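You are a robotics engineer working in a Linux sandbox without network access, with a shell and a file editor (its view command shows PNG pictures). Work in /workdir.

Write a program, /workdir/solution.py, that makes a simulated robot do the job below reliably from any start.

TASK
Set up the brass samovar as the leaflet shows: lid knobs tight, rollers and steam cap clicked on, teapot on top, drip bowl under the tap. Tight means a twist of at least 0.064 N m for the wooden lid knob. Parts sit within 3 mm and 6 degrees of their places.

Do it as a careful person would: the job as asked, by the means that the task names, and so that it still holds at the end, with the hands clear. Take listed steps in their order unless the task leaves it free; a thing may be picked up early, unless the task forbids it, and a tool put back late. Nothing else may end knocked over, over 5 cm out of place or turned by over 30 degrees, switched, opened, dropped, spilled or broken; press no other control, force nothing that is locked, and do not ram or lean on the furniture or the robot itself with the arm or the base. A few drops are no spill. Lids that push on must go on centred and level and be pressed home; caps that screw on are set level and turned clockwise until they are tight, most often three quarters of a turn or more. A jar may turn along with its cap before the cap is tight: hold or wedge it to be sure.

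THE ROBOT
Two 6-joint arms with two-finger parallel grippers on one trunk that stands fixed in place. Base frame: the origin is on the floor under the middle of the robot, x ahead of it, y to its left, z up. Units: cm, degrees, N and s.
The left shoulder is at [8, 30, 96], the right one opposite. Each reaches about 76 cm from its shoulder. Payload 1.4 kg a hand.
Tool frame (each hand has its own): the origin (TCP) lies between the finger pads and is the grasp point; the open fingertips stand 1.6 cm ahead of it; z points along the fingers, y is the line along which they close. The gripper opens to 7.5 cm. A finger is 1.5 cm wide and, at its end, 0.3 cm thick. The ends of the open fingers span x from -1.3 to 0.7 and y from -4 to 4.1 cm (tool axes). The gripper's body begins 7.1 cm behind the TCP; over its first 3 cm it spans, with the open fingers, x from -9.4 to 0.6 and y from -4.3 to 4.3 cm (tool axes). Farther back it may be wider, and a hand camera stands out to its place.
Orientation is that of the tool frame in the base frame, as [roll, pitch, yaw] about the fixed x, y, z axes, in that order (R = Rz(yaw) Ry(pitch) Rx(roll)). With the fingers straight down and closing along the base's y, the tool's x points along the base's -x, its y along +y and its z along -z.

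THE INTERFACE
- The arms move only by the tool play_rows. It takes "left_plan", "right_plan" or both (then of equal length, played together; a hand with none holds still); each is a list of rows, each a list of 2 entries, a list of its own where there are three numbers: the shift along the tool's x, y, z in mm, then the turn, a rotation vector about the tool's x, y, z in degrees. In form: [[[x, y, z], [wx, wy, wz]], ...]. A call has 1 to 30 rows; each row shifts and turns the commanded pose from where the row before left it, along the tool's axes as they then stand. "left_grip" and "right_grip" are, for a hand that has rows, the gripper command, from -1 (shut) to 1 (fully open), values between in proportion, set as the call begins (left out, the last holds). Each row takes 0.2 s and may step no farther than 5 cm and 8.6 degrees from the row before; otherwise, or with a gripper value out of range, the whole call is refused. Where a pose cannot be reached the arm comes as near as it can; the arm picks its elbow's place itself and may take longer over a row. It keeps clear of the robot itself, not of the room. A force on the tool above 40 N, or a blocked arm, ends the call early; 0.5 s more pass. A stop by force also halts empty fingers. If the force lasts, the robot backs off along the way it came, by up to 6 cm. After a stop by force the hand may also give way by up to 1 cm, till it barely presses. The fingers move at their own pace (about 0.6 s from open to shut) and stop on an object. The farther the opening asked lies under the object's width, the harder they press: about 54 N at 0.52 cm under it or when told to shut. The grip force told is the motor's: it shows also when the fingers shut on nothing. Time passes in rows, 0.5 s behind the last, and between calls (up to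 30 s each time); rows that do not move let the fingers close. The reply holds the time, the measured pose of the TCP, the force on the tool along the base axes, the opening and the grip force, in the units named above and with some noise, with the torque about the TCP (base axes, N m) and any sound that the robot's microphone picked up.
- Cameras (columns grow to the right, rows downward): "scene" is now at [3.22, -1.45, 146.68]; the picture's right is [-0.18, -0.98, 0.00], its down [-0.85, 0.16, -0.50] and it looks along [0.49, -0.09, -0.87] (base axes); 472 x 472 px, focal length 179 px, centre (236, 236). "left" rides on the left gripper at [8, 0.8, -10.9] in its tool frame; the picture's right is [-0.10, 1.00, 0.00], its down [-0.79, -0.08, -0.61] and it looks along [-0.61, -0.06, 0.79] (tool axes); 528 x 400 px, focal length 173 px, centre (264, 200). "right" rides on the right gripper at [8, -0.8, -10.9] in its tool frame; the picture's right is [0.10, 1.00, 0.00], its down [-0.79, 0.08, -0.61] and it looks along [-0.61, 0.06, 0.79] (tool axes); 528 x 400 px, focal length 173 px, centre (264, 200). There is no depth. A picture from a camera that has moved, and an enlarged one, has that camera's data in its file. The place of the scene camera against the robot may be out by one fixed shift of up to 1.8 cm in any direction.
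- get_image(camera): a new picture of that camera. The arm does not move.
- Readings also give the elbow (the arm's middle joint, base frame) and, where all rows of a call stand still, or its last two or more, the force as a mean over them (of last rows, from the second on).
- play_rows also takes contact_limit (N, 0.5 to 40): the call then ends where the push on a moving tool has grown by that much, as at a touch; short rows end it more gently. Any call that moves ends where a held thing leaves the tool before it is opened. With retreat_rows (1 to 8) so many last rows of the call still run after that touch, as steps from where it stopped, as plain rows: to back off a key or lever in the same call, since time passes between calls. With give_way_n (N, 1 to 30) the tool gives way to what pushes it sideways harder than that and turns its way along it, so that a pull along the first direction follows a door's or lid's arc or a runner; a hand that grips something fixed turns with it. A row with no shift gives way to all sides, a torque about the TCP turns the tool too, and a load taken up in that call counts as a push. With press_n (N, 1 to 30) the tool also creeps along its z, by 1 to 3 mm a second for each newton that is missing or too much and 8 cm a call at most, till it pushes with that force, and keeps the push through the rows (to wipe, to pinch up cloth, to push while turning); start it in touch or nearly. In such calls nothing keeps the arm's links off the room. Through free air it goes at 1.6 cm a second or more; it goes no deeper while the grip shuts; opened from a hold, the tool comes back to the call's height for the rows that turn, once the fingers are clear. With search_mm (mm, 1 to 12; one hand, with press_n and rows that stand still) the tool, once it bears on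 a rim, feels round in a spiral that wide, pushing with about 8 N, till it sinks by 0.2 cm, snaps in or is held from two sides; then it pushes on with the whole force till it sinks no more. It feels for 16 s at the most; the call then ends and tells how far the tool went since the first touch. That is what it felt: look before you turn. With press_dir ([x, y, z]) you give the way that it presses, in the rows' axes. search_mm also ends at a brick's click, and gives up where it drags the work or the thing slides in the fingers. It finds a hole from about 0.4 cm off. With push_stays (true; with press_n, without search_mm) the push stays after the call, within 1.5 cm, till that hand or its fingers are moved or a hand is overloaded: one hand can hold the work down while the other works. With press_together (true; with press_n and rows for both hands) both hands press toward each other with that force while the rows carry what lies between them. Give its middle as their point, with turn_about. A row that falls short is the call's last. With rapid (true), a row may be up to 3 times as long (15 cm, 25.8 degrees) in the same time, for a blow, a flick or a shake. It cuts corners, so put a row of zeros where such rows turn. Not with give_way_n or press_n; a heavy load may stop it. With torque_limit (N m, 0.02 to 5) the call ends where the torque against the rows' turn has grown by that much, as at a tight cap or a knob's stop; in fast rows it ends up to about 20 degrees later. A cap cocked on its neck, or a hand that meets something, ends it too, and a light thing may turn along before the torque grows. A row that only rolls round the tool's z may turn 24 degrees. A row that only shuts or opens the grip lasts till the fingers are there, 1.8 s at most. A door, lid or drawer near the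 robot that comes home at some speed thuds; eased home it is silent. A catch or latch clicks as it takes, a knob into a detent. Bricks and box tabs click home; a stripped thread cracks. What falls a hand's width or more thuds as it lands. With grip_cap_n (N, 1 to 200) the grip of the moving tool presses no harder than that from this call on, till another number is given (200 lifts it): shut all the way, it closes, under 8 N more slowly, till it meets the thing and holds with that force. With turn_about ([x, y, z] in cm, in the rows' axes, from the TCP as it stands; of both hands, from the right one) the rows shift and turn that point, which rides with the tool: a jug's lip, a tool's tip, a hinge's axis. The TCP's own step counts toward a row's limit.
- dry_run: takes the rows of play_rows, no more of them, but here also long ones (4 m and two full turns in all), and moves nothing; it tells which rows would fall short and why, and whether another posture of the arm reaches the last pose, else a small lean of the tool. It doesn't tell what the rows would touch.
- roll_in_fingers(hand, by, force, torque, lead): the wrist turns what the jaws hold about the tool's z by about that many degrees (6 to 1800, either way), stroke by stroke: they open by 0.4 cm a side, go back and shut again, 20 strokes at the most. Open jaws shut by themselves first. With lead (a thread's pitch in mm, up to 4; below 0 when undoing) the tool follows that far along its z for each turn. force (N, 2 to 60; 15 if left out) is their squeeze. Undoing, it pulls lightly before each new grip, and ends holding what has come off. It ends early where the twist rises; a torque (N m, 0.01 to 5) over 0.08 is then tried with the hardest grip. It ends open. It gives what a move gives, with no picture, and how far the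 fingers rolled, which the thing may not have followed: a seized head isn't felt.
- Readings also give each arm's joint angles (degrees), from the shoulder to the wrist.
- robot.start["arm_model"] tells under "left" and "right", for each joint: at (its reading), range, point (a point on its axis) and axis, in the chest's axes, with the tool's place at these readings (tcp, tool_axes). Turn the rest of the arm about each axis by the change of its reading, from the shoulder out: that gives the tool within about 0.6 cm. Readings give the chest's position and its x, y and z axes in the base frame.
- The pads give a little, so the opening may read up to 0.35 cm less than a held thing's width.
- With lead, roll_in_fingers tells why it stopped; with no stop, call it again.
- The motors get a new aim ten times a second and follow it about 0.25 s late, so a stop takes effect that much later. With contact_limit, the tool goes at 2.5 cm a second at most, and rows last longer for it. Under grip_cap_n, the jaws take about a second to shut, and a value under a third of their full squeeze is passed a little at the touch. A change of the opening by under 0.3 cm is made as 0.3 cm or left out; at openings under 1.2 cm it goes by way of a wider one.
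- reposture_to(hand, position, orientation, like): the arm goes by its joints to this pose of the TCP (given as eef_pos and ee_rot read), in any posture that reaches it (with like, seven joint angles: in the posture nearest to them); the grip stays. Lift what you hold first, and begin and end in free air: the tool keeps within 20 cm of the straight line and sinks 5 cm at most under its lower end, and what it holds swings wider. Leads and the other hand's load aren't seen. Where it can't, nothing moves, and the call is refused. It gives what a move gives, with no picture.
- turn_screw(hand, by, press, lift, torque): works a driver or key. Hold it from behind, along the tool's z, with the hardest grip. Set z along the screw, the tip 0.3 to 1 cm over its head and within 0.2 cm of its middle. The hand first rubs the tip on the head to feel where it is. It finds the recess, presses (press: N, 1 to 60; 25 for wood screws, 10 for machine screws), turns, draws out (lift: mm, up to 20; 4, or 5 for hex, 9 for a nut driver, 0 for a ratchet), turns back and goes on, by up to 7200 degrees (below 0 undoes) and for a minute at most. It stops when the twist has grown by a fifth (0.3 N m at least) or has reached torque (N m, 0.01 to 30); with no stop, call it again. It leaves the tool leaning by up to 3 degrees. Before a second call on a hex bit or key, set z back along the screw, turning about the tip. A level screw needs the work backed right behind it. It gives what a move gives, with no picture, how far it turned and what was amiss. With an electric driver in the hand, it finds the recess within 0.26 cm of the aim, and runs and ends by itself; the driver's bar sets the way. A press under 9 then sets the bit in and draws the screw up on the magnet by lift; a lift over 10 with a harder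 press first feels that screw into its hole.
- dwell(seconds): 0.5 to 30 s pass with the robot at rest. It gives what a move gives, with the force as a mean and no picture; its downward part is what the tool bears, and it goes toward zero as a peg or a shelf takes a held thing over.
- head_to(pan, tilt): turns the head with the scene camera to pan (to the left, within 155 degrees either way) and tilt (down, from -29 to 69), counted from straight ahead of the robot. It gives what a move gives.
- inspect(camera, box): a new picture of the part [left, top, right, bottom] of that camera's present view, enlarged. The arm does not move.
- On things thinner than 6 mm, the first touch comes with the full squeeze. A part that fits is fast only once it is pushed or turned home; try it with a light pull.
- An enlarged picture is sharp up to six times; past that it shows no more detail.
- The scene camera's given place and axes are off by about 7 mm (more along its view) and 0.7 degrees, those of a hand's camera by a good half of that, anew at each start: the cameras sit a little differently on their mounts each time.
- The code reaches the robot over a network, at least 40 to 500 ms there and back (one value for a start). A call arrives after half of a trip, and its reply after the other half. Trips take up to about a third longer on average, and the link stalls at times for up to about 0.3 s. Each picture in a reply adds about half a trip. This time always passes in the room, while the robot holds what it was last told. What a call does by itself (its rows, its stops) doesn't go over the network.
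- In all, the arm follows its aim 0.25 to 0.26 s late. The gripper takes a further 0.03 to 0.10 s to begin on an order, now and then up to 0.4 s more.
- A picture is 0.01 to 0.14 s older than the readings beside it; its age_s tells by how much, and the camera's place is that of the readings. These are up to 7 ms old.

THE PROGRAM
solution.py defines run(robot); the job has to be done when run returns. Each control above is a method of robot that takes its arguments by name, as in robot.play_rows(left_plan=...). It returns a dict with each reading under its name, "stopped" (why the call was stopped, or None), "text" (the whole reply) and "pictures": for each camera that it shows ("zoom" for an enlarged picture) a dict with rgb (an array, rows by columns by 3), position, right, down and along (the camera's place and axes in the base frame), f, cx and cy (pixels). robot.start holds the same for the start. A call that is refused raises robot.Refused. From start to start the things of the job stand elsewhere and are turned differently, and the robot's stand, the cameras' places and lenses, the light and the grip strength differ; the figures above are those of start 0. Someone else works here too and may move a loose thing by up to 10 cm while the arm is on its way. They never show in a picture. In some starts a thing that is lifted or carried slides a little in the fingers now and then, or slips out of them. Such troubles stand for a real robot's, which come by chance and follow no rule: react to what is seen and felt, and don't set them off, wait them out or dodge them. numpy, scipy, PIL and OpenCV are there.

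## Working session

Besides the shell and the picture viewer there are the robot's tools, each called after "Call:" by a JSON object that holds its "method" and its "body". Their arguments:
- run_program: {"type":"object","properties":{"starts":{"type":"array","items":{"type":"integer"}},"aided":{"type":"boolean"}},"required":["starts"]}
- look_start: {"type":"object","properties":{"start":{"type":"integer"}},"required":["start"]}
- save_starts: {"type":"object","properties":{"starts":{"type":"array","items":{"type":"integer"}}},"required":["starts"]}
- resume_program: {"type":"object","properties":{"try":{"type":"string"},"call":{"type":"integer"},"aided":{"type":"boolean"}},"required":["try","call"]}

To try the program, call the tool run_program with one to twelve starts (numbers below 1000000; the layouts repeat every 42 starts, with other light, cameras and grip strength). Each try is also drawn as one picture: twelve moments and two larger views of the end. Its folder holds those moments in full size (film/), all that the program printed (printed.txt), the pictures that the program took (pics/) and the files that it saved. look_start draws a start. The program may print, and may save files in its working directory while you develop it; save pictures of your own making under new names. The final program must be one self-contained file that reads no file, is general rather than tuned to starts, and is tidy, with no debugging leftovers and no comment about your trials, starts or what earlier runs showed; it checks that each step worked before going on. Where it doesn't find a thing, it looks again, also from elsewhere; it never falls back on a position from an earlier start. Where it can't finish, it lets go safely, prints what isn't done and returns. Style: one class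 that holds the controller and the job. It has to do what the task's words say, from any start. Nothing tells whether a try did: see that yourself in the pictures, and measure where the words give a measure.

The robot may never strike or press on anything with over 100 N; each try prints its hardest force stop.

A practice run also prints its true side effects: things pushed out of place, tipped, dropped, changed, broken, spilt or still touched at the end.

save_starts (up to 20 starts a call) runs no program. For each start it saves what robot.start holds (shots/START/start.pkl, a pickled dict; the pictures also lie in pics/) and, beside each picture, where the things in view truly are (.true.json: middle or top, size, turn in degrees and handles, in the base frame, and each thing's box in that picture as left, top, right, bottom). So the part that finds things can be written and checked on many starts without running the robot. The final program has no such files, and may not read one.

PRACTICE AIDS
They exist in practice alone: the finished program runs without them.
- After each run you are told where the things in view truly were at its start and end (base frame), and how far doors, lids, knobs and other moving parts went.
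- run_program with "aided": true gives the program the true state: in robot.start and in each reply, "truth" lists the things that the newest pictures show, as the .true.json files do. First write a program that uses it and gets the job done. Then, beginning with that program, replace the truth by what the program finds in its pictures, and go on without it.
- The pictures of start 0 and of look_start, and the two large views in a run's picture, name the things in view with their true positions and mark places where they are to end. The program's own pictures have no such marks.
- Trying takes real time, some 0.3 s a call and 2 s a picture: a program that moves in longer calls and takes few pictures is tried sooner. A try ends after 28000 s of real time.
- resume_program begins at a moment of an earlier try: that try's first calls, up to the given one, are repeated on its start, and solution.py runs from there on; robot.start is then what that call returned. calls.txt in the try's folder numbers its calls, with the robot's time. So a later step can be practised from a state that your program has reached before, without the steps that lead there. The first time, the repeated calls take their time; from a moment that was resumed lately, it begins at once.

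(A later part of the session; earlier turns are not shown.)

```bash
cd /workdir; cat src/h_move.py src/i_plan.py
```

```text
    # ------------------------------------------------------------ moving

    def take(self, reply):
        """Takes in the readings of a reply."""
        self.reply = reply
        self.heard += str(reply.get('heard', ''))
        for arm in self.arms:
            # The joints' readings are rounded; those of the tool refine them.
            q = np.delete(reply[f'{arm.name}_joint angles'], 2)
            T, weights = arm.links(q)[6], np.array([2, 2, 2, 0.8, 0.8, 0.8])
            R = Rotation.from_euler('xyz', reply[f'{arm.name}_ee_rot'], degrees=True).as_matrix()
            error = weights * np.r_[reply[f'{arm.name}_eef_pos'] - T[:3, 3], rotvec(R @ T[:3, :3].T)]
            J = arm.jacobian(q) * weights[:, None]
            arm.moved_to(q + np.linalg.solve(J.T @ J + np.eye(6), J.T @ error))
            arm.opened_to(reply[f'{arm.name}_grip_width'])

    def resync(self, arm):
        """Commands the arm to stay where it is, so that its command is known again."""
        arm.push, arm.bias = np.zeros(3), np.zeros(6)
        arm.command = np.clip(arm.readings, arm.LOW + 0.5, arm.HIGH - 0.5)
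        T = arm.links(arm.command)[6]
        self.take(self.robot.reposture_to(
            hand=arm.name, position=T[:3, 3].tolist(), like=np.insert(arm.command, 2, 0).tolist(),
            orientation=Rotation.from_matrix(T[:3, :3]).as_euler('xyz', degrees=True).tolist()))

    def play(self, arm, commands, opening=None, **options):
        """Sends the joint commands as rows of the tool."""
        commands, rows = np.clip(commands, arm.LOW + 0.5, arm.HIGH - 0.5), []
        for a, b in zip([arm.command, *commands], commands):
            step = twist(inv(arm.links(a)[6]) @ arm.links(b)[6])
            tools = arm.links(np.linspace(a, b, 2 + int(max(norm(step[:3]) / 4.5, norm(step[3:]) / 7.8))))[6]
            rows += [[(10 * T[:3, 3]).tolist(), rotvec(T).tolist()] for T in inv(tools[:-1]) @ tools[1:]]
        if opening is not None:
            options[f'{arm.name}_grip'] = opening / 3.75 - 1
        for k in range(0, len(rows), 30):
            self.take(self.robot.play_rows(**{f'{arm.name}_plan': rows[k:k + 30]}, **options))
            stop, short = self.reply['stopped'], 'out of reach' in self.reply['text']
            fell = 'thud' in str(self.reply.get('heard'))
            if stop and arm.held and 'left the tool' in stop:
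                self.lose(arm)
            if stop or short or fell:
                break
        arm.command = commands[-1]
        lags = abs(arm.command - arm.readings).max() > (2.5 if short else 6 + norm(arm.push))
        if stop or short or fell or lags:
            self.resync(arm)
        if stop or fell or lags:
            raise Failed(stop or ('something has fallen' if fell else f'the {arm.name} arm did not get there'))

    def drive(self, arm, path, opening=None, push=0 * Z, lead=1.0, **options):
        """Runs along a path of readings, one to a row, leading each joint that moves by its friction.

        The command also bears a push (a vector in N), which grows or fades over the first rows.
        """
        ways = np.sign(np.diff(path, axis=0).round(4))
        pushes = arm.push + np.outer(np.minimum(np.arange(len(path)) / min(3, len(ways)), 1), push - arm.push)
        commands = [q + arm.bias + arm.torques(q, force) / arm.STIFFNESS + way * lead * arm.friction(q)
                    for q, force, way in zip(path, pushes, np.vstack([ways[:1], ways]))]
        arm.push = push
        self.play(arm, commands + commands[-1:], opening, **options)
        return ways[-1]

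    def follow(self, arm, corners, pace=3.0, opening=None, push=0 * Z, lead=1.0, free=True):
        """Moves through the corners, easing in and out. In free air, what the joints lag goes into their bias."""
        if np.isnan(corners).any():
            raise Failed(f'out of the {arm.name} arm\'s reach')
        path = [arm.readings]
        for corner in corners:
            a = path[-1]
            b = a + (arm.as_readings(corner) - a) * (abs(corner - arm.true_angles(a)) > 0.03)
            step = twist(inv(arm.links(a)[6]) @ arm.links(b)[6])
            size = max(norm(step[:3]) / pace, max(norm(step[3:]), abs(b - a).max()) / (2.2 * pace))
            share = np.linspace(0, 1, 4 + int(1.4 * size))[1:, None]
            path += list(a + (b - a) * share ** 2 * (3 - 2 * share))
        way = self.drive(arm, np.array(path), opening, push, lead)
        if free and not push.any():
            lag = abs(way) * np.clip(b - arm.readings - way * (1 - lead) * arm.friction(b), -3, 3)
            scatter = np.clip(lag, -0.6, 0.6)
            arm.bias = np.clip(arm.bias + lag - scatter + 0.2 * scatter * (abs(arm.readings - path[0]) > 0.7), -2.5, 2.5)

    def sweep_arc(self, arm, tools, push=0 * Z):
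        """Takes the tool through closely spaced poses, one to a row."""
        corners = arm.reach(np.array(tools))
        if np.isnan(corners).any():
            raise Failed(f'out of the {arm.name} arm\'s reach')
        self.drive(arm, np.array([arm.as_readings(q) for q in corners]), push=push)

    def bear(self, arm, push=0 * Z):
        """Stays in place and pushes with this force."""
        self.follow(arm, [arm.q], 1.5, push=push, free=False)

    def back_off(self, arm, *shifts):
        """Moves the hand away by the shifts, or by as much of them as is in reach."""
        for share, bend, pull in itertools.product((1, 0.7, 0.4), (38, 0), (0, 0.5, 1)):
            inward = pull * unit((arm.shoulder - arm.hand.T[:3, 3]) * [1, 1, 0])
            corners = np.array([arm.reach(shifted(arm.hand.T, share * shift + inward)) for shift in shifts])
            if arm.room(corners).min() > 1 and corners[:, 2].min() > bend:
                return self.follow(arm, corners, 1.5)
        raise Failed(f'the {arm.name} hand cannot back off')

    def under_tap(self, arm):
        offset = apply(arm.hand.T, Z) - self.goal(SEATS[-1])[:3, 3]
        return norm(offset[:2]) < 7 and offset[2] < 5.5

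    def withdraw(self, arm, shift=LIFT * Z):
        """Backs the hand off by the shift; from under the tap it leaves sideways, by the way with the most room."""
        if not self.under_tap(arm):
            return self.back_off(arm, shift)
        tree, rise = self.obstacles(), max(TABLE_HEIGHT + 4.4 - apply(arm.hand.T, Z)[2], 0) * Z

        def room(shifts):
            path = arm.reach(shifted(arm.hand.T, shifts))
            gaps = self.path_clearance(arm, path, tree) if arm.room(path).min() > 1 else -9
            return np.min(gaps) + np.mean(gaps)

        self.back_off(arm, rise, max(self.ways(SEATS[-1]) * [1, 1, 0] + rise, key=room)[0])

    def travel(self, arm, tool, opening=None, pace=3.0):
        """Takes the tool to a pose by a clear way."""
        goal = arm.reach(tool)
        if arm.room(goal) < 0.5:
            raise Failed(f'out of the {arm.name} arm\'s reach')
        if self.apart(arm, goal[None]).min() < 1:
            self.park(self.other(arm))
        self.follow(arm, self.route(arm, goal), pace, opening)

    def park(self, arm):
        """Takes the arm to its side, out of the way and out of the head's view."""
        if abs(arm.q - arm.PARKED).max() > 5:
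            self.follow(arm, self.route(arm, arm.PARKED), 4)
            self.resync(arm)

    def grip(self, arm, opening, force=200):
        """Moves the fingers, with the arm at ease lest their jolt set a joint slipping."""
        self.drive(arm, np.tile(arm.readings, (2 if opening else 6, 1)), opening, grip_cap_n=force)

    def correction(self, arm, tool, tip, leeway):
        """The joints' turns after which the shoulder alone lowers the tip (tool axes) to its place.

        They are the wrist's, helped by the elbow only where the wrist can't, and keep the tip near its
        height. leeway tells how many degrees the tool may be off about the base's axes.
        """
        turns, weights, reluctance = np.zeros(6), 1 / np.r_[0.02, 0.02, 0.02, leeway], np.diag([1e3, 0, 4, 0, 0, 0])
        for _ in range(3):
            T, J = arm.place(arm.q + turns), arm.jacobian(arm.q + turns)
            J[:3] += np.radians(np.cross(J[3:].T, T[:3, :3] @ tip)).T
            error = np.r_[apply(tool, tip) - apply(T, tip), rotvec(tool @ inv(T))]
            turns += np.linalg.lstsq(np.vstack([J * weights[:, None], reluctance]),
                                     np.r_[error * weights, -reluctance @ turns], rcond=None)[0]
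        rise = J[2, 2:] @ turns[2:]
        return np.r_[0, (np.clip(rise, -0.25, 0.8) - rise) / J[2, 1], turns[2:]]

    def settle(self, arm, tool, tip=Z, within=0.25):
        """Brings the tip (tool axes) near to its place by all joints."""
        for _ in range(3):
            if norm(apply(tool, tip) - apply(arm.hand.T, tip)) > within or norm(rotvec(tool @ inv(arm.hand.T))) > 1.3:
                self.follow(arm, [arm.reach(tool)], 1, lead=0.9)

    def aim(self, arm, tool, tip, leeway=(1.2, 1.2, 1.2), slack=1.0):
        """Trims the wrist so that the shoulder alone will lower the tip to its place; tells if it had to.

        All joints stick and slip. The fewer of them move, the straighter the last millimetres are.
        Each joint is led a little harder until it has slipped.
        """
        leads, last = np.full(6, 0.8), np.zeros(6)
        for k in range(7):
            error = self.correction(arm, tool, tip, leeway)
            error *= abs(error) > arm.SLIP * (0.55 + 0.06 * k) * slack
            if not error.any():
                return k > 0
            leads = np.where(error * last > 0, leads + 0.3, np.where(error * last < 0, 0.6, leads))
            last, before = error, arm.readings
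            self.follow(arm, [arm.q + error], 1, lead=leads, free=False)
            crept = (arm.readings - before) * (error == 0)
            arm.bias = np.clip(arm.bias - crept * (abs(crept) > 0.2), -2.5, 2.5)
        return True

    def lower(self, arm, tool, tip):
        """Lowers the tip to the height of its place by the shoulder alone, or till it bears lightly on something."""
        for lead in (1, 1.35, 1.7):
            drop = (apply(tool, tip) - apply(arm.hand.T, tip))[2]
            if drop < -0.12:
                self.follow(arm, [arm.q + np.eye(6)[1] * drop / arm.jacobian(arm.q)[2, 1]], 0.5, lead=lead, free=False)

    # ------------------------------------------------------------ planning

    def obstacles(self, *but):
        """A search tree over the surfaces of all that stands on the table."""
        things = [self.samovar, self.leaflet] + [part for part in self.parts if part not in but
                                                 and not any(part.carried_by(arm.hand) for arm in self.arms)]
        stand = apply(self.boards[0].T, CUTTING_BOARD.surface[CUTTING_BOARD.surface[:, 2] > 1])
        return cKDTree(np.vstack([apply(thing.world, thing.shape.surface) for thing in things] + [stand]))

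    def gaps(self, points, radii, tree):
        """How far spheres are from the things, the furniture and the robot's trunk (2 cm at most).

        Fingertips may brush the table and the boards. The robot itself keeps them well off its chest.
        """
        length, half = TABLE_SIZE[0], TABLE_SIZE[1] / 2
        local = apply(inv(self.table.T), points)
        local[..., 1] = abs(local[..., 1])
        gaps = [box_distance(local, (0, 0, -60), (length, half, 0)), box_distance(local, (0, half + 6, -60), (length, 200, 28)),
                box_distance(points - self.chest.T[:3, 3], *CHEST_BOX) - np.where(radii < 1.1, 2.5, 1.3),
                box_distance(points, (-12, -8, 0), (6, 8, 160))]
        gaps += [box_distance(apply(inv(board.T), points), (*-BOARD_HALF, -9), (*BOARD_HALF, 1)) for board in self.boards]
        gaps = np.min(gaps, 0) + 0.1
        for chosen in (radii < 1.1, radii >= 1.1):
            if chosen.any():
                found = tree.query(points[:, chosen], distance_upper_bound=radii[chosen].max() + 2)[0]
                gaps[:, chosen] = np.minimum(gaps[:, chosen], found)
        return np.minimum(gaps - radii, 2)

    def clearance(self, arm, q, width, tree):
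        """The least gap at each posture: of the fingers, and of the rest of the arm."""
        gaps, count = self.gaps(*arm.spheres(q, width), tree), 2 * len(arm.FINGER_SPHERES)
        return gaps[:, :count].min(1), gaps[:, count:].min(1)

    def apart(self, arm, q, posture=None):
        """How far the arm keeps from the other, as that stands or at the posture, beyond what the robot asks for."""
        other, thinned = self.other(arm), np.r_[0:2 * len(arm.FINGER_SPHERES):4, 2 * len(arm.FINGER_SPHERES) - 1, -29:0]
        points, radii = arm.spheres(q, arm.width)
        centres, sizes = other.spheres((other.q if posture is None else posture)[None], other.width)
        gaps = norm(points[:, thinned, None] - centres[0, thinned], axis=-1) - sizes[thinned] - radii[thinned, None]
        return gaps.min((1, 2)) - 2

    def path_clearance(self, arm, path, tree):
        """The least gap at each posture, of the arm and what it holds."""
        gaps = *self.clearance(arm, path, arm.width, tree), self.apart(arm, path)
        if arm.held:
            surface, T = arm.held.shape.surface, arm.place(path) @ arm.held.T
            points = surface[::len(surface) // 100 + 1] @ T[:, :3, :3].swapaxes(1, 2) + T[:, None, :3, 3]
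            gaps += (self.gaps(points, np.zeros(points.shape[1]), tree).min(1),)
        return np.min(gaps, 0)

    def route(self, arm, goal):
        """The corners of a clear way to the goal's joint angles; ways grow at random from both ends till two meet."""
        tree, ends = self.obstacles(), np.array([arm.q, goal])
        near, margin, ways = self.path_clearance(arm, ends, tree), 1.7, ([ends[:1]], [ends[1:]])

        def clear(a, b):
            path = np.linspace(a, b, int(abs(b - a).max() / 1.5) + 3)
            needed = np.minimum((near - 0.3 + abs(path[:, None] - ends).max(-1) / 12).min(1), margin)
            return all((self.path_clearance(arm, path[k::4], tree) >= needed[k::4]).all() for k in (2, 0, 1, 3) if k < len(path))

        if clear(*ends):
            return [goal]
        for k in range(1500):
            own, others, margin = ways[k % 2], ways[1 - k % 2], np.interp(k, (150, 700), (1.7, 1.0))
            way = own[RANDOM.integers(len(own))] if k % 3 else own[0]
            toward = way[-1] + (others[0][0] - way[-1]) * max(RANDOM.uniform(-0.3, 0.6), 0)
            shift = (RANDOM.normal(size=3) / 2.5 + Z * RANDOM.random()) * min(6 + k / 10, 16)
            q = arm.reach(shifted(arm.place(toward), shift)) + RANDOM.normal(size=6) * np.r_[0, 0, 0, 1, 1, 2] * min(k / 10, 12)
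            if arm.room(q) > 3 and clear(way[-1], q):
                own.append(np.vstack([way, q]))
                rest = min(others, key=lambda other: abs(other[-1] - q).max())
                if clear(q, rest[-1]):
                    corners = list(np.vstack([own[-1], rest[::-1]])[::-1 if k % 2 else 1])
                    for i in range(len(corners) - 2, 0, -1):
                        if clear(corners[i - 1], corners[i + 1]):
                            del corners[i]
                    return corners[1:]
        raise Failed(f'no clear way for the {arm.name} arm')

    def reach_costs(self, arm, tools, widths, offsets, tree, leeway=0.0):
        """The cost of bringing the tool to each of the poses by way of the offsets; infinite where it can't."""
        q = np.array([arm.reach(shifted(tools, offset)) for offset in [np.zeros(3), *offsets]])
        room = arm.room(q).min(0)
        stretch = np.maximum(56 - np.nan_to_num(q[..., 2]).min(0), 0) / 14
        costs = np.where(room > 6 - 15 * leeway, 3 * np.maximum(1 - room / 20, 0) ** 2 + stretch ** 2, np.inf)
        for k, posture in enumerate(q):
            left = np.isfinite(costs)
            if left.any():
                fingers, rest = self.clearance(arm, posture[left], widths[left], tree)
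                tight = np.maximum(1 - fingers / 0.5, 0) ** 2 + 2 * np.maximum(1 - rest / 1.2, 0) ** 2 + 0.5 - rest / 4
                costs[left] += np.where((fingers > -0.03 - leeway) & (rest > -leeway), tight * (0.2 if k else 1), np.inf)
        low = np.maximum(TABLE_HEIGHT + 8 - (tools @ np.r_[8, 0, -10.9, 1])[:, 2], 0)
        lean = np.interp(tools[:, 2, 2], (-1, -0.55, 0.2), (0, 0.22, 4.3))
        return costs + lean + tools[:, 2, 1] ** 2 + low / 4 + np.maximum(low - 4.5, 0)

    def pressing(self, arm, q):
        """The way to press a part home at this posture, and how hard the arm can press that way.

        The push leans to the samovar's foot, lest that tip, and along the fingers where the wrist needs it.
        """
        tool = arm.place(q)
        down = unit((self.samovar.T[:3, 3] - apply(tool, Z)) * [0.5, 0.5, 1])
        ways = [unit(down + k * tool[:3, 2] * [1, 1, 0]) for k in (0, 0.12, 0.24)]
        way = max(ways, key=lambda way: min(arm.strength(q, way), CLICK_FORCE))
        return way, arm.strength(q, way)

    def weakness(self, arm, tools, costs):
        """The further cost of poses at which the arm may be too weak to make a part click."""
        strengths = [self.pressing(arm, q)[1] if cost < 12 else 0 for q, cost in zip(arm.reach(tools), costs)]
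        return np.maximum(CLICK_FORCE - np.array(strengths), 0) / 2

    def hold_costs(self, kind, T, offsets, wanted=True, clicks=False):
        """For each arm and hold of a part at T: the cost, and the tool's pose, of the best of its twins."""
        tools = T @ kind.twins @ kind.tools[:, None]
        surface = apply(T, kind.shape.surface)
        tree = cKDTree(np.vstack([self.scene.data[norm(self.scene.data - T[:3, 3], axis=1) < 35], surface]))
        widths = np.repeat([grip.opening for grip in kind.grips], len(kind.twins)).reshape(tools.shape[:2])
        costs = np.full((2,) + widths.shape, np.inf)
        for arm, cost, chosen in zip(self.arms, costs, np.broadcast_to(wanted, costs.shape[:2])):
            chosen = chosen[:, None] & (tools[..., 2, 2] < 0.15)
            cost[chosen] = self.reach_costs(arm, tools[chosen], widths[chosen], offsets, tree)
            if clicks:
                cost[chosen] += self.weakness(arm, tools[chosen], cost[chosen])
        return costs.min(2), tools[np.arange(len(tools)), costs.argmin(2)]

    def free_spots(self, part):
        """Places on free and level ground where the part may be put down."""
        x, y = self.samovar.T[:2, 3]
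        spots = np.stack(np.meshgrid(np.arange(26, 54.), y + np.arange(-24, 32.), 0), -1).reshape(-1, 3)
        spots[:, 2], reach = self.floor(spots), part.shape.reach
        foot = 0.75 * reach + 1
        free = self.scene.query(spots + Z)[0] - reach
        good = ((self.floor(spots, foot) == self.floor(spots, -foot)) & (free > 1.2)
                & (apply(inv(self.table.T), spots)[:, 0] > reach + 3))
        chosen = []
        for spot in spots[good][np.argsort((0.04 * norm(spots[:, :2] - [38, 0], axis=1) - np.minimum(free, 5))[good])]:
            if all(norm(spot - other) > 9 for other in chosen):
                chosen.append(spot)
        return chosen[:4]

    def stops(self, part):
        """Poses in which the part may be put down for a new grip."""
        kind, most = part.kind, max(angle_between(part.T[:3, 2], Z) + 15, part.kind.stops[0])
        return [shifted(kind.resting(tilt, yaw), spot) for spot in self.free_spots(part)
                for tilt in kind.stops if tilt <= most for yaw in kind.yaws(tilt, 30)]

    def plan(self, part, seat=None):
        """The next leg of a part's best way to its seat, or anywhere: cost, arm, hold, tool at the start, and the stop or None."""
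        kind, lift, self.scene = part.kind, [LIFT * Z], self.obstacles(part)
        start, tools = self.hold_costs(kind, part.T, lift)
        start += np.array([grip.cost for grip in kind.grips]) + part.setbacks
        end = np.min([self.hold_costs(kind, T, way, clicks=seat.fixing == 'click')[0] + cost
                      for T, way, cost in self.goals(seat)], 0) if seat else 0
        totals, stops = [start + end], [None]
        if seat and totals[0].min() > 3.5 and np.isfinite(start.min()):
            stops += self.stops(part)
            middle = np.array([self.hold_costs(kind, T, lift)[0] for T in stops[1:]]).reshape(-1, *start.shape)
            onward = (middle + end).min((1, 2), initial=np.inf) + 3
            second = (middle + onward[:, None, None]).min(0, initial=np.inf)
            onward = np.minimum(onward, (middle + second).min((1, 2), initial=np.inf) + 3)
            totals += list(start + middle + onward[:, None, None])
        stop, side, hold = np.unravel_index(np.argmin(totals), np.shape(totals))
        return np.min(totals), self.arms[side], hold, tools[side, hold], stops[stop]

    def held_costs(self, arm, poses, offsets):
        """The cost of bringing what the arm holds to each of the poses."""
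        widths = np.full(len(poses), arm.grasp.opening)
        return self.reach_costs(arm, poses @ inv(arm.held.T), widths, offsets, self.obstacles(), 0.3)

    def best_twin(self, arm, goals):
        """Of the poses that look like those of the goals, the one to which the held part is best brought, and the way."""
        twins = arm.held.kind.twins
        costs = np.array([self.held_costs(arm, T @ twins, way) + cost for T, way, cost in goals])
        if not np.isfinite(costs.min()):
            arm.chances = 0
            raise Failed(f'the {arm.held.kind.name} lies badly in the fingers')
        goal, twin = np.unravel_index(costs.argmin(), costs.shape)
        return goals[goal][0] @ twins[twin], goals[goal][1]

    def easy_stop(self, arm):
        """Where the held part is best put down: on free ground, and as nearly at rest as the hand can get it."""
        part, self.scene = arm.held, self.obstacles()
        poses = (spins(np.arange(0, 360, 20))[:, None] @ joint((0, 0, 0), 1, np.arange(90, 230, 4)) @ part.T).reshape(-1, 4, 4)
        tilts = np.degrees(np.arccos(poses[:, 2, 2].clip(-1, 1)))
        lean = np.min([abs(tilts - tilt) + 20 * k for k, tilt in enumerate(part.kind.stops)], 0)
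        poses[:, :2, 3] = -poses[:, :2, :3] @ part.shape.middle
        poses[:, 2, 3] = -(poses[:, 2, :3] @ part.shape.surface.T).min(1)
        for rise in (0, 1):
            stops = np.vstack([shifted(poses, spot + rise * Z) for spot in self.free_spots(part)])
            costs = self.held_costs(arm, stops, [LIFT * Z]) + np.resize(lean, len(stops)) / 2
            if np.isfinite(costs.min()):
                return stops[costs.argmin()]
        raise Failed(f'there is no place to put the {part.kind.name} down')

    def raking(self, part):
        """The best arm, pose of the tool and shift for shut fingers to push a part into the open."""
        n, points, tree = 8000, apply(part.T, part.shape.surface[::10]) + 0.3 * Z, self.obstacles(part)
        ways = spins(np.arange(0, 360, 9))[:, :3, 0]
        swept = [points + k * ways[:, None] for k in range(1, 6)]
        rubbing = sum((self.gaps(each, np.zeros(len(points)), tree) < 0.2).mean(1) for each in swept)
        room = np.minimum(cKDTree(tree.data[:, :2]).query(swept[-1][..., :2])[0], apply(inv(self.table.T), swept[-1])[..., 0])
        worth = np.minimum(room.min(1), 6) - 20 * rubbing + ways[:, 0] * np.clip(28 - part.middle[0], -5, 5)
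        ways, worth = np.resize(ways, (n, 3)), np.resize(worth, n)
        tips = part.middle - RANDOM.uniform(1, part.shape.reach + 1.2, (n, 1)) * ways
        tips[:, 2] = self.floor(tips) + 0.45
        leans = spins(RANDOM.uniform(0, 360, n)) @ joint((0, 0, 0), 1, RANDOM.uniform(105, 180, n))
        tools = shifted(leans @ spins(RANDOM.uniform(0, 360, n)) @ pose(-1.6 * Z), tips)
        pushes, backs = (part.middle + 3 * ways - tips) * [1, 1, 0], -LIFT * tools[:, :3, 2]
        costs = np.array([self.reach_costs(arm, tools, np.zeros(n), [backs / 2, backs], self.obstacles())
                          + self.reach_costs(arm, shifted(tools, pushes), np.zeros(n), [-pushes / 3, -pushes / 1.5, backs], tree)
                          for arm in self.arms]) - worth
        if self.aloft(part) or not np.isfinite(costs.min()):
            raise Failed(f'no finger reaches the {part.kind.name}')
        side, best = np.unravel_index(costs.argmin(), costs.shape)
        return self.arms[side], tools[best], pushes[best]

    def stroke(self, knob):
        """The best arm to turn a knob, and the tool's poses along its clockwise stroke, seen from the knob's seat."""
        tree, place, best = self.obstacles(knob), pose(self.goal(knob.seat)[:3, 3]), (np.inf, None, None)
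        outward = unit((knob.middle - knob.parent.middle) * [1, 1, 0])
        for arm, pitch in itertools.product(self.arms, range(30, 75, 5)):
            tools = spins(np.arange(360, 0, -5)) @ TURNING.tool(pitch, 1)
            costs = self.reach_costs(arm, place @ tools, np.full(72, TURNING.opening), [], tree)
            lean, bend = np.nan_to_num(arm.reach(place @ tools)[:, 1:3]).T
            costs += np.maximum(70 - bend, 0) / 30
            for start, length in itertools.product(range(72), (7, 10, 13, 16)):
                steps = np.arange(start, start + length) % 72
                cost = costs[steps].max() + np.ptp(lean[steps]) / 15 + abs(tools[steps, :3, 1] @ outward).min()
                best = min(best, (cost + pitch / 120 + 30 / length, arm, tools[steps]), key=first)
        if not best[1]:
            raise Failed(f'there is no room to turn the {knob.seat.name}')
        return best[1:]

    def carrier(self, seat):
        return next((part for part in self.parts if part.kind is seat.carrier), self.samovar)

    def ways(self, seat):
        return seat.ways @ self.samovar.T[:3, :3].T

    def goal(self, seat):
        """Where a part belongs. The play of those that are stacked is not let add up."""
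        T = self.carrier(seat).world @ seat.T
        if not seat.T[:2, 3].any():
            T[:2, 3] = (T[:2, 3] + self.samovar.T[:2, 3]) / 2
        return pose(T[:3, 3], self.samovar.T[:3, :3]) if seat.kind.period else T

    def goals(self, seat):
        """The poses in which a part may be let go on its seat, each with a way there and a cost."""
        return [(self.goal(seat) @ upright((0, 0, 0), yaw), way, 1.5 * bool(yaw) + abs(yaw) / 40)
                for yaw in (0, *seat.askew) for way in self.ways(seat)]
```

```bash
cd /workdir; sed -n 1,300p src/k_job.py
```

```text
    # ------------------------------------------------------------ handling parts

    def hover(self, arm, tool, opening, height=LIFT):
        """Takes an empty hand over a pose, with the other out of the way."""
        self.park(self.other(arm))
        self.travel(arm, shifted(tool, height * Z), opening)
        self.register(arm)

    def sight(self, arm, part):
        """Fits a loose part and the hand near it to a new picture."""
        picture = self.picture(arm, part.middle, part.shape.reach + 1.5)
        view, start = picture.cut(part.middle, 2 * part.shape.reach + 3, [part]), part.T
        search([view], part, self.resting_doubt(part, 0.2, 3), (0.15, 0.08), 800)
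        if view.score(part) < 0.3:
            self.recognise([picture], part)
            start = part.T
        self.observe([picture], {part: self.resting_doubt(part, 0.15, 4)}, (0.12, 0.08, 0.05), {part: start})
        if view.score(part) < 0.22:
            self.refute(part)
        return picture

    def pick(self, arm, part, hold, tool):
        """Takes a loose part and lifts it, unless it lies otherwise than was thought; tells whether it did."""
        kind = part.kind
        grip, planned = kind.grips[hold], tool @ inv(kind.tools[hold])
        part.setbacks[self.arms.index(arm), hold] += 0.4
        self.hover(arm, tool, grip.opening)
        for height in (2, 0.1):
            self.sight(arm, part)
            part.T = kind.nearest(part.T, planned)
            if norm(apply(part.T, grip.middle) - apply(planned, grip.middle)) > 1 or norm(rotvec(part.T @ inv(planned))) > 15:
                part.examined = False
                self.back_off(arm, 2 * Z)
                return False
            self.follow(arm, [arm.reach(shifted(part.T @ kind.tools[hold], height * Z))], 0.8)
        self.settle(arm, part.T @ kind.tools[hold], within=0.18)
        self.lower(arm, shifted(part.T @ kind.tools[hold], -grip.sink * Z), Z)
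        self.grip(arm, 0)
        part.examined = False
        if abs(arm.width - grip.width) > 0.5 or arm.width < 0.05:
            self.grip(arm, grip.opening)
            if self.aloft(part):
                self.refute(part)
            raise Failed(f'the fingers missed the {kind.name}')
        part.attach(arm.hand)
        part.T[1, 3] -= apply(part.T, grip.middle)[1]
        arm.held, arm.grasp, arm.chances = part, grip, 2
        self.withdraw(arm)
        self.check_hold(arm)
        return True

    def lose(self, arm):
        """Takes note that the held part has slipped out."""
        self.fallen.add(arm.held.kind)
        self.forget(arm.held)
        arm.held = None

    def hold_doubt(self, arm, scale=1.0):
        """How far a held part's pose may be off: it slides on the pads and swings between them."""
        A = inv(adjoint(arm.held.T)) @ adjoint(pose(Z * arm.grasp.depth))
        return A @ np.diag((scale * np.array([0.2, 0.06, 0.2, 3, 5, 3])) ** 2) @ A.T

    def check_hold(self, arm):
        """Sees how the part lies in the fingers."""
        part = arm.held
        if arm.width < 0.05:
            self.lose(arm)
            raise Failed(f'the {part.kind.name} has slipped out')
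        view = self.picture(arm, part.middle, part.shape.reach + 1.5).cut(part.middle, 2 * part.shape.reach + 3, [part])
        seek([view], part, self.hold_doubt(arm), -0.03)
        seek([view], part, self.hold_doubt(arm, 2.5))
        return view

    def carry(self, arm, choose):
        """Takes the held part to the start of a way to a place, both chosen anew if it slides; returns the two."""
        part = arm.held
        for _ in range(3):
            (place, way), before = choose(), part.T
            self.travel(arm, shifted(place, way[0]) @ inv(part.T))
            self.register(arm)
            self.check_hold(arm)
            if norm(rotvec(part.kind.nearest(part.T, before) @ inv(before))) < 6:
                break
        return place, way

    def release(self, arm):
        """Lets go of the held part and backs off."""
        arm.held.attach(None)
        arm.held = None
        self.bear(arm)
        self.grip(arm, arm.grasp.opening)
        self.withdraw(arm)

    def put_down(self, arm, stop=None):
        """Stands the held part on the table, at the stop if one is given."""
        part, way = arm.held, [LIFT * Z]
        stop, _ = self.carry(arm, lambda: (self.easy_stop(arm), way) if stop is None else self.best_twin(arm, [(stop, way, 0)]))
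        tip = apply(part.T, part.shape.middle)
        self.settle(arm, shifted(stop, 0.6 * Z) @ inv(part.T), tip)
        self.lower(arm, shifted(stop, -0.15 * Z) @ inv(part.T), tip)
        self.release(arm)

    def fetch(self, part, seat=None):
        """Brings a loose part into a hand, one that can set it on the seat if that is given, and returns that arm."""
        self.uncover(part)
        for _ in range(6):
            if not part.examined:
                self.examine(part)
            cost, arm, hold, tool, stop = self.plan(part, seat)
            if not np.isfinite(cost):
                self.make_room(part)
            elif self.pick(arm, part, hold, tool):
                if stop is None:
                    return arm
                self.put_down(arm, stop)
        raise Failed(f'no grip gets hold of the {part.kind.name}')

    def make_room(self, part):
        """Moves a part from where no way leads on. If no grip reaches it, a neighbour is moved, or it is raked out."""
        neighbours = [other for other in self.parts if other is not part and not other.parent and not other.moved_aside
                      and norm(other.middle - part.middle) < 20]
        for other in [part, *neighbours]:
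            self.scene = self.obstacles(part, other)
            if np.isfinite(self.hold_costs(part.kind, part.T, [LIFT * Z])[0].min()) and np.isfinite(self.plan(other)[0]):
                other.moved_aside = True
                return self.put_down(self.fetch(other))
        part.examined = False
        self.rake(part)

    def rake(self, part):
        """Pushes a part that lies in a corner out into the open, with the shut fingers."""
        arm, tool, push = self.raking(part)
        back, planned = -LIFT * tool[:3, 2], part.middle
        self.hover(arm, shifted(tool, back), 0, 0)
        self.sight(arm, part)
        if norm(part.middle - planned) < 1:
            tool = shifted(tool, (part.middle - planned) * [1, 1, 0])
            self.sweep_arc(arm, shifted(tool, np.linspace(back, 0 * Z, 10)))
            self.settle(arm, tool, within=0.2)
            self.sweep_arc(arm, shifted(tool, np.linspace(0 * Z, push, 20)))
            part.move(pose(4 * unit(push)))
            self.fallen.add(part.kind)
            self.back_off(arm, back)
        self.grip(arm, 4)

    def covers(self, part):
        """The parts that stand loosely on a part, whether they sit right or not."""
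        kinds = [seat.kind for seat in SEATS if seat.carrier is part.kind and self.aloft(part)]
        return [other for other in self.parts if other.kind in kinds and self.aloft(other)
                and (not other.parent or other.parent is part and not other.seat.fixing)]

    def uncover(self, part):
        """Takes off what stands loosely on a part, and puts it down."""
        for cover in self.covers(part):
            cover.unset()
            self.put_down(self.fetch(cover))

    # ------------------------------------------------------------ setting parts

    def watch(self, arm, seat):
        """Measures the held part against its seat, from its own hand and from the other."""
        part, carrier = arm.held, self.carrier(seat)
        pictures = self.views((part.middle + apply(self.goal(seat), part.shape.middle)) / 2, part.shape.reach + 2.5, 2)
        free = {part: self.hold_doubt(arm, 0.7)}
        if carrier is not self.samovar:
            free[carrier] = [0.05, 0.05, 0.03, 0.3, 0.3, 1]
        self.observe(pictures, free)
        if seek(pictures, part, self.hold_doubt(arm, 2.5)):
            self.observe(pictures, free)
        return pictures

    def present(self, arm, seat):
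        """Brings the held part along a way to its seat, with the other hand looking on if there is room."""
        part, other = arm.held, self.other(arm)
        place, way = self.carry(arm, lambda: self.best_twin(arm, self.goals(seat)))
        arm.twin = inv(self.goal(seat)) @ shifted(place, self.trims[seat])
        probes = apply(part.world, part.shape.surface[::20])
        probes = np.vstack([probes, probes - way[0] + seat.rims[-1] / 2 * Z])
        tool = self.viewpoint(other, probes, (8, 42), (20, 32), part.middle - arm.camera.world[:3, 3],
                              arm.reach(place @ inv(part.T)))
        if tool is not None:
            self.travel(other, tool, pace=4)
            self.register(other)
        self.watch(arm, seat)
        if len(way) > 1:
            self.follow(arm, [arm.reach(shifted(self.seat_tool(arm, seat, 0)[0], way[-1]))], 1)

    def seat_tool(self, arm, seat, height):
        """The tool's pose that holds the part so high over its seat, and the part's lead in the tool's axes."""
        part = arm.held
        tool = shifted(self.goal(seat) @ arm.twin, height * Z) @ inv(part.T)
        if norm(rotvec(tool @ inv(arm.hand.T))) > 14:
            raise Failed(f'the {seat.name} has slid in the fingers')
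        return tool, apply(part.T, part.kind.lead)

    def seat_offset(self, part, seat):
        """How far the part's lead is from its place."""
        return apply(part.world, part.kind.lead) - apply(self.goal(seat), part.kind.lead)

    def misfit(self, part, seat):
        """How far a part is off its seat: sideways and upward in cm, and its tilt in degrees."""
        goal = self.goal(seat)
        tilt, shift = angle_between(part.world[:3, 2], goal[:3, 2]), part.middle - apply(goal, part.shape.middle)
        return np.array([norm(shift[:2]), abs(shift[2]), min(tilt, 180 - tilt) if part.kind.reversible else tilt])

    def misturn(self, part):
        """By how many degrees a part is turned from its place."""
        period = part.kind.period
        return wrap(heading((inv(self.goal(part.seat)) @ part.world)[:3, 0]), period) if period else 0

    def snapped(self):
        return 'snap' in self.heard or 'click' in self.heard

    def enter(self, arm, seat, rim, stray):
        """Aims the held part, off by the stray, and lowers it past a rim; tells whether it went in."""
        part = arm.held
        leeway = (10, 2, 0.4) if part.kind.reversible else (1.2, 1.2, 1.2 if part.kind.period else 10)
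        self.settle(arm, *self.seat_tool(arm, seat, rim + HOVER), 0.35)
        for _ in range(3):
            self.watch(arm, seat)
            astray = norm(self.seat_offset(part, seat) - (rim + HOVER) * Z) > 0.7 or self.misfit(part, seat)[2] > 3
            if astray:
                self.settle(arm, *self.seat_tool(arm, seat, rim + HOVER), 0.35)
            tool, tip = self.seat_tool(arm, seat, rim)
            if not self.aim(arm, shifted(tool, stray), tip, leeway) and not astray:
                break
        height = max(rim - 1, seat.proud - 0.1, 0)
        self.lower(arm, *self.seat_tool(arm, seat, height))
        offset = self.seat_offset(part, seat)
        return self.snapped() or offset[2] < max(height, seat.proud) + 0.25 and norm(offset[:2]) < 0.5

    def bed(self, arm, seat):
        """Eases a part that has gone in all the way down; tells whether it is seen to be in place."""
        for push in (2, 4, 6):
            if push == 2 and seat.fixing or self.seat_offset(arm.held, seat)[2] > seat.proud + 0.15:
                self.follow(arm, [arm.reach(self.seat_tool(arm, seat, 0)[0])], 0.7, push=-push * Z, lead=0.5, free=False)
        if arm.push.any():
            self.bear(arm, -0.5 * Z)
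        self.watch(arm, seat)
        offset = self.seat_offset(arm.held, seat) - self.trims[seat]
        if offset[2] < -0.7:
            raise Failed(f'the {seat.name} does not meet its seat')
        return self.snapped() or norm(offset[:2]) < 0.8 * (seat.limits[0] if seat.guided else OFF_CENTRE) and (
            offset[2] < seat.proud + 0.3)

    def insert(self, arm, seat):
        """Brings the held part down to its seat; where it lands on a rim or off its place, it is aimed again."""
        for rim in seat.rims:
            misses, stray = 0, np.zeros(3)
            for _ in range(8):
                if not self.enter(arm, seat, rim, 0.03 * misses * turn(Z * 137 * misses)[0] if seat.guided else stray):
                    misses += 1
                elif rim != seat.rims[-1] or self.bed(arm, seat):
                    break
                else:
                    stray = np.clip(stray + (self.trims[seat] - self.seat_offset(arm.held, seat)) * [0.5, 0.5, 0], -0.4, 0.4)
            else:
                raise Failed(f'the {seat.name} does not go in')

    def holds_fast(self, arm):
        """Tries the held part with a light pull."""
        height = arm.hand.T[2, 3]
        self.follow(arm, [arm.q - np.eye(6)[1] * 0.9], 0.5, lead=1.3, free=False)
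        rise = arm.hand.T[2, 3] - height
        self.follow(arm, [arm.q + np.eye(6)[1] * 1.1 * rise], 0.5, free=False)
        return rise < 0.4

    def click(self, arm, seat):
        """Presses the held part ever harder until it catches."""
        way, strength = self.pressing(arm, arm.q)
        for push in np.arange(4, min(strength, 32) + 0.1, 2):
            if not self.snapped():
                self.bear(arm, push * way)
        self.bear(arm)
        if not self.snapped() and not self.holds_fast(arm):
            raise Failed(f'the {seat.name} does not click')

    def choose_part(self, seat):
        """The part to set next. One that went missing on its way to the seat is looked for there too."""
        if seat in self.begun and self.missing(seat.kind):
            self.begun.remove(seat)
            self.parts.append(Part(seat.kind, shifted(self.goal(seat), seat.proud * Z)))
        loose = self.loose(seat.kind)
        loose = [part for part in loose if self.aloft(part)] or loose
        return min(loose, key=lambda part: self.plan(part, seat)[0]) if loose[1:] else loose[0]

    def set_part(self, seat):
        """Sets a part on its seat, unless it is found to be fixed there already."""
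        arm = next((arm for arm in self.arms if arm.held), None)
        part = arm.held if arm else self.choose_part(seat)
        if not arm and seat in self.fixed and self.aloft(part):
            self.examine(part)
            if (self.misfit(part, seat) < seat.limits).all():
                return part.set(seat, self.carrier(seat))
        arm = arm or self.fetch(part, seat)
        self.begun.add(seat)
        self.heard = ''
        try:
            self.present(arm, seat)
```

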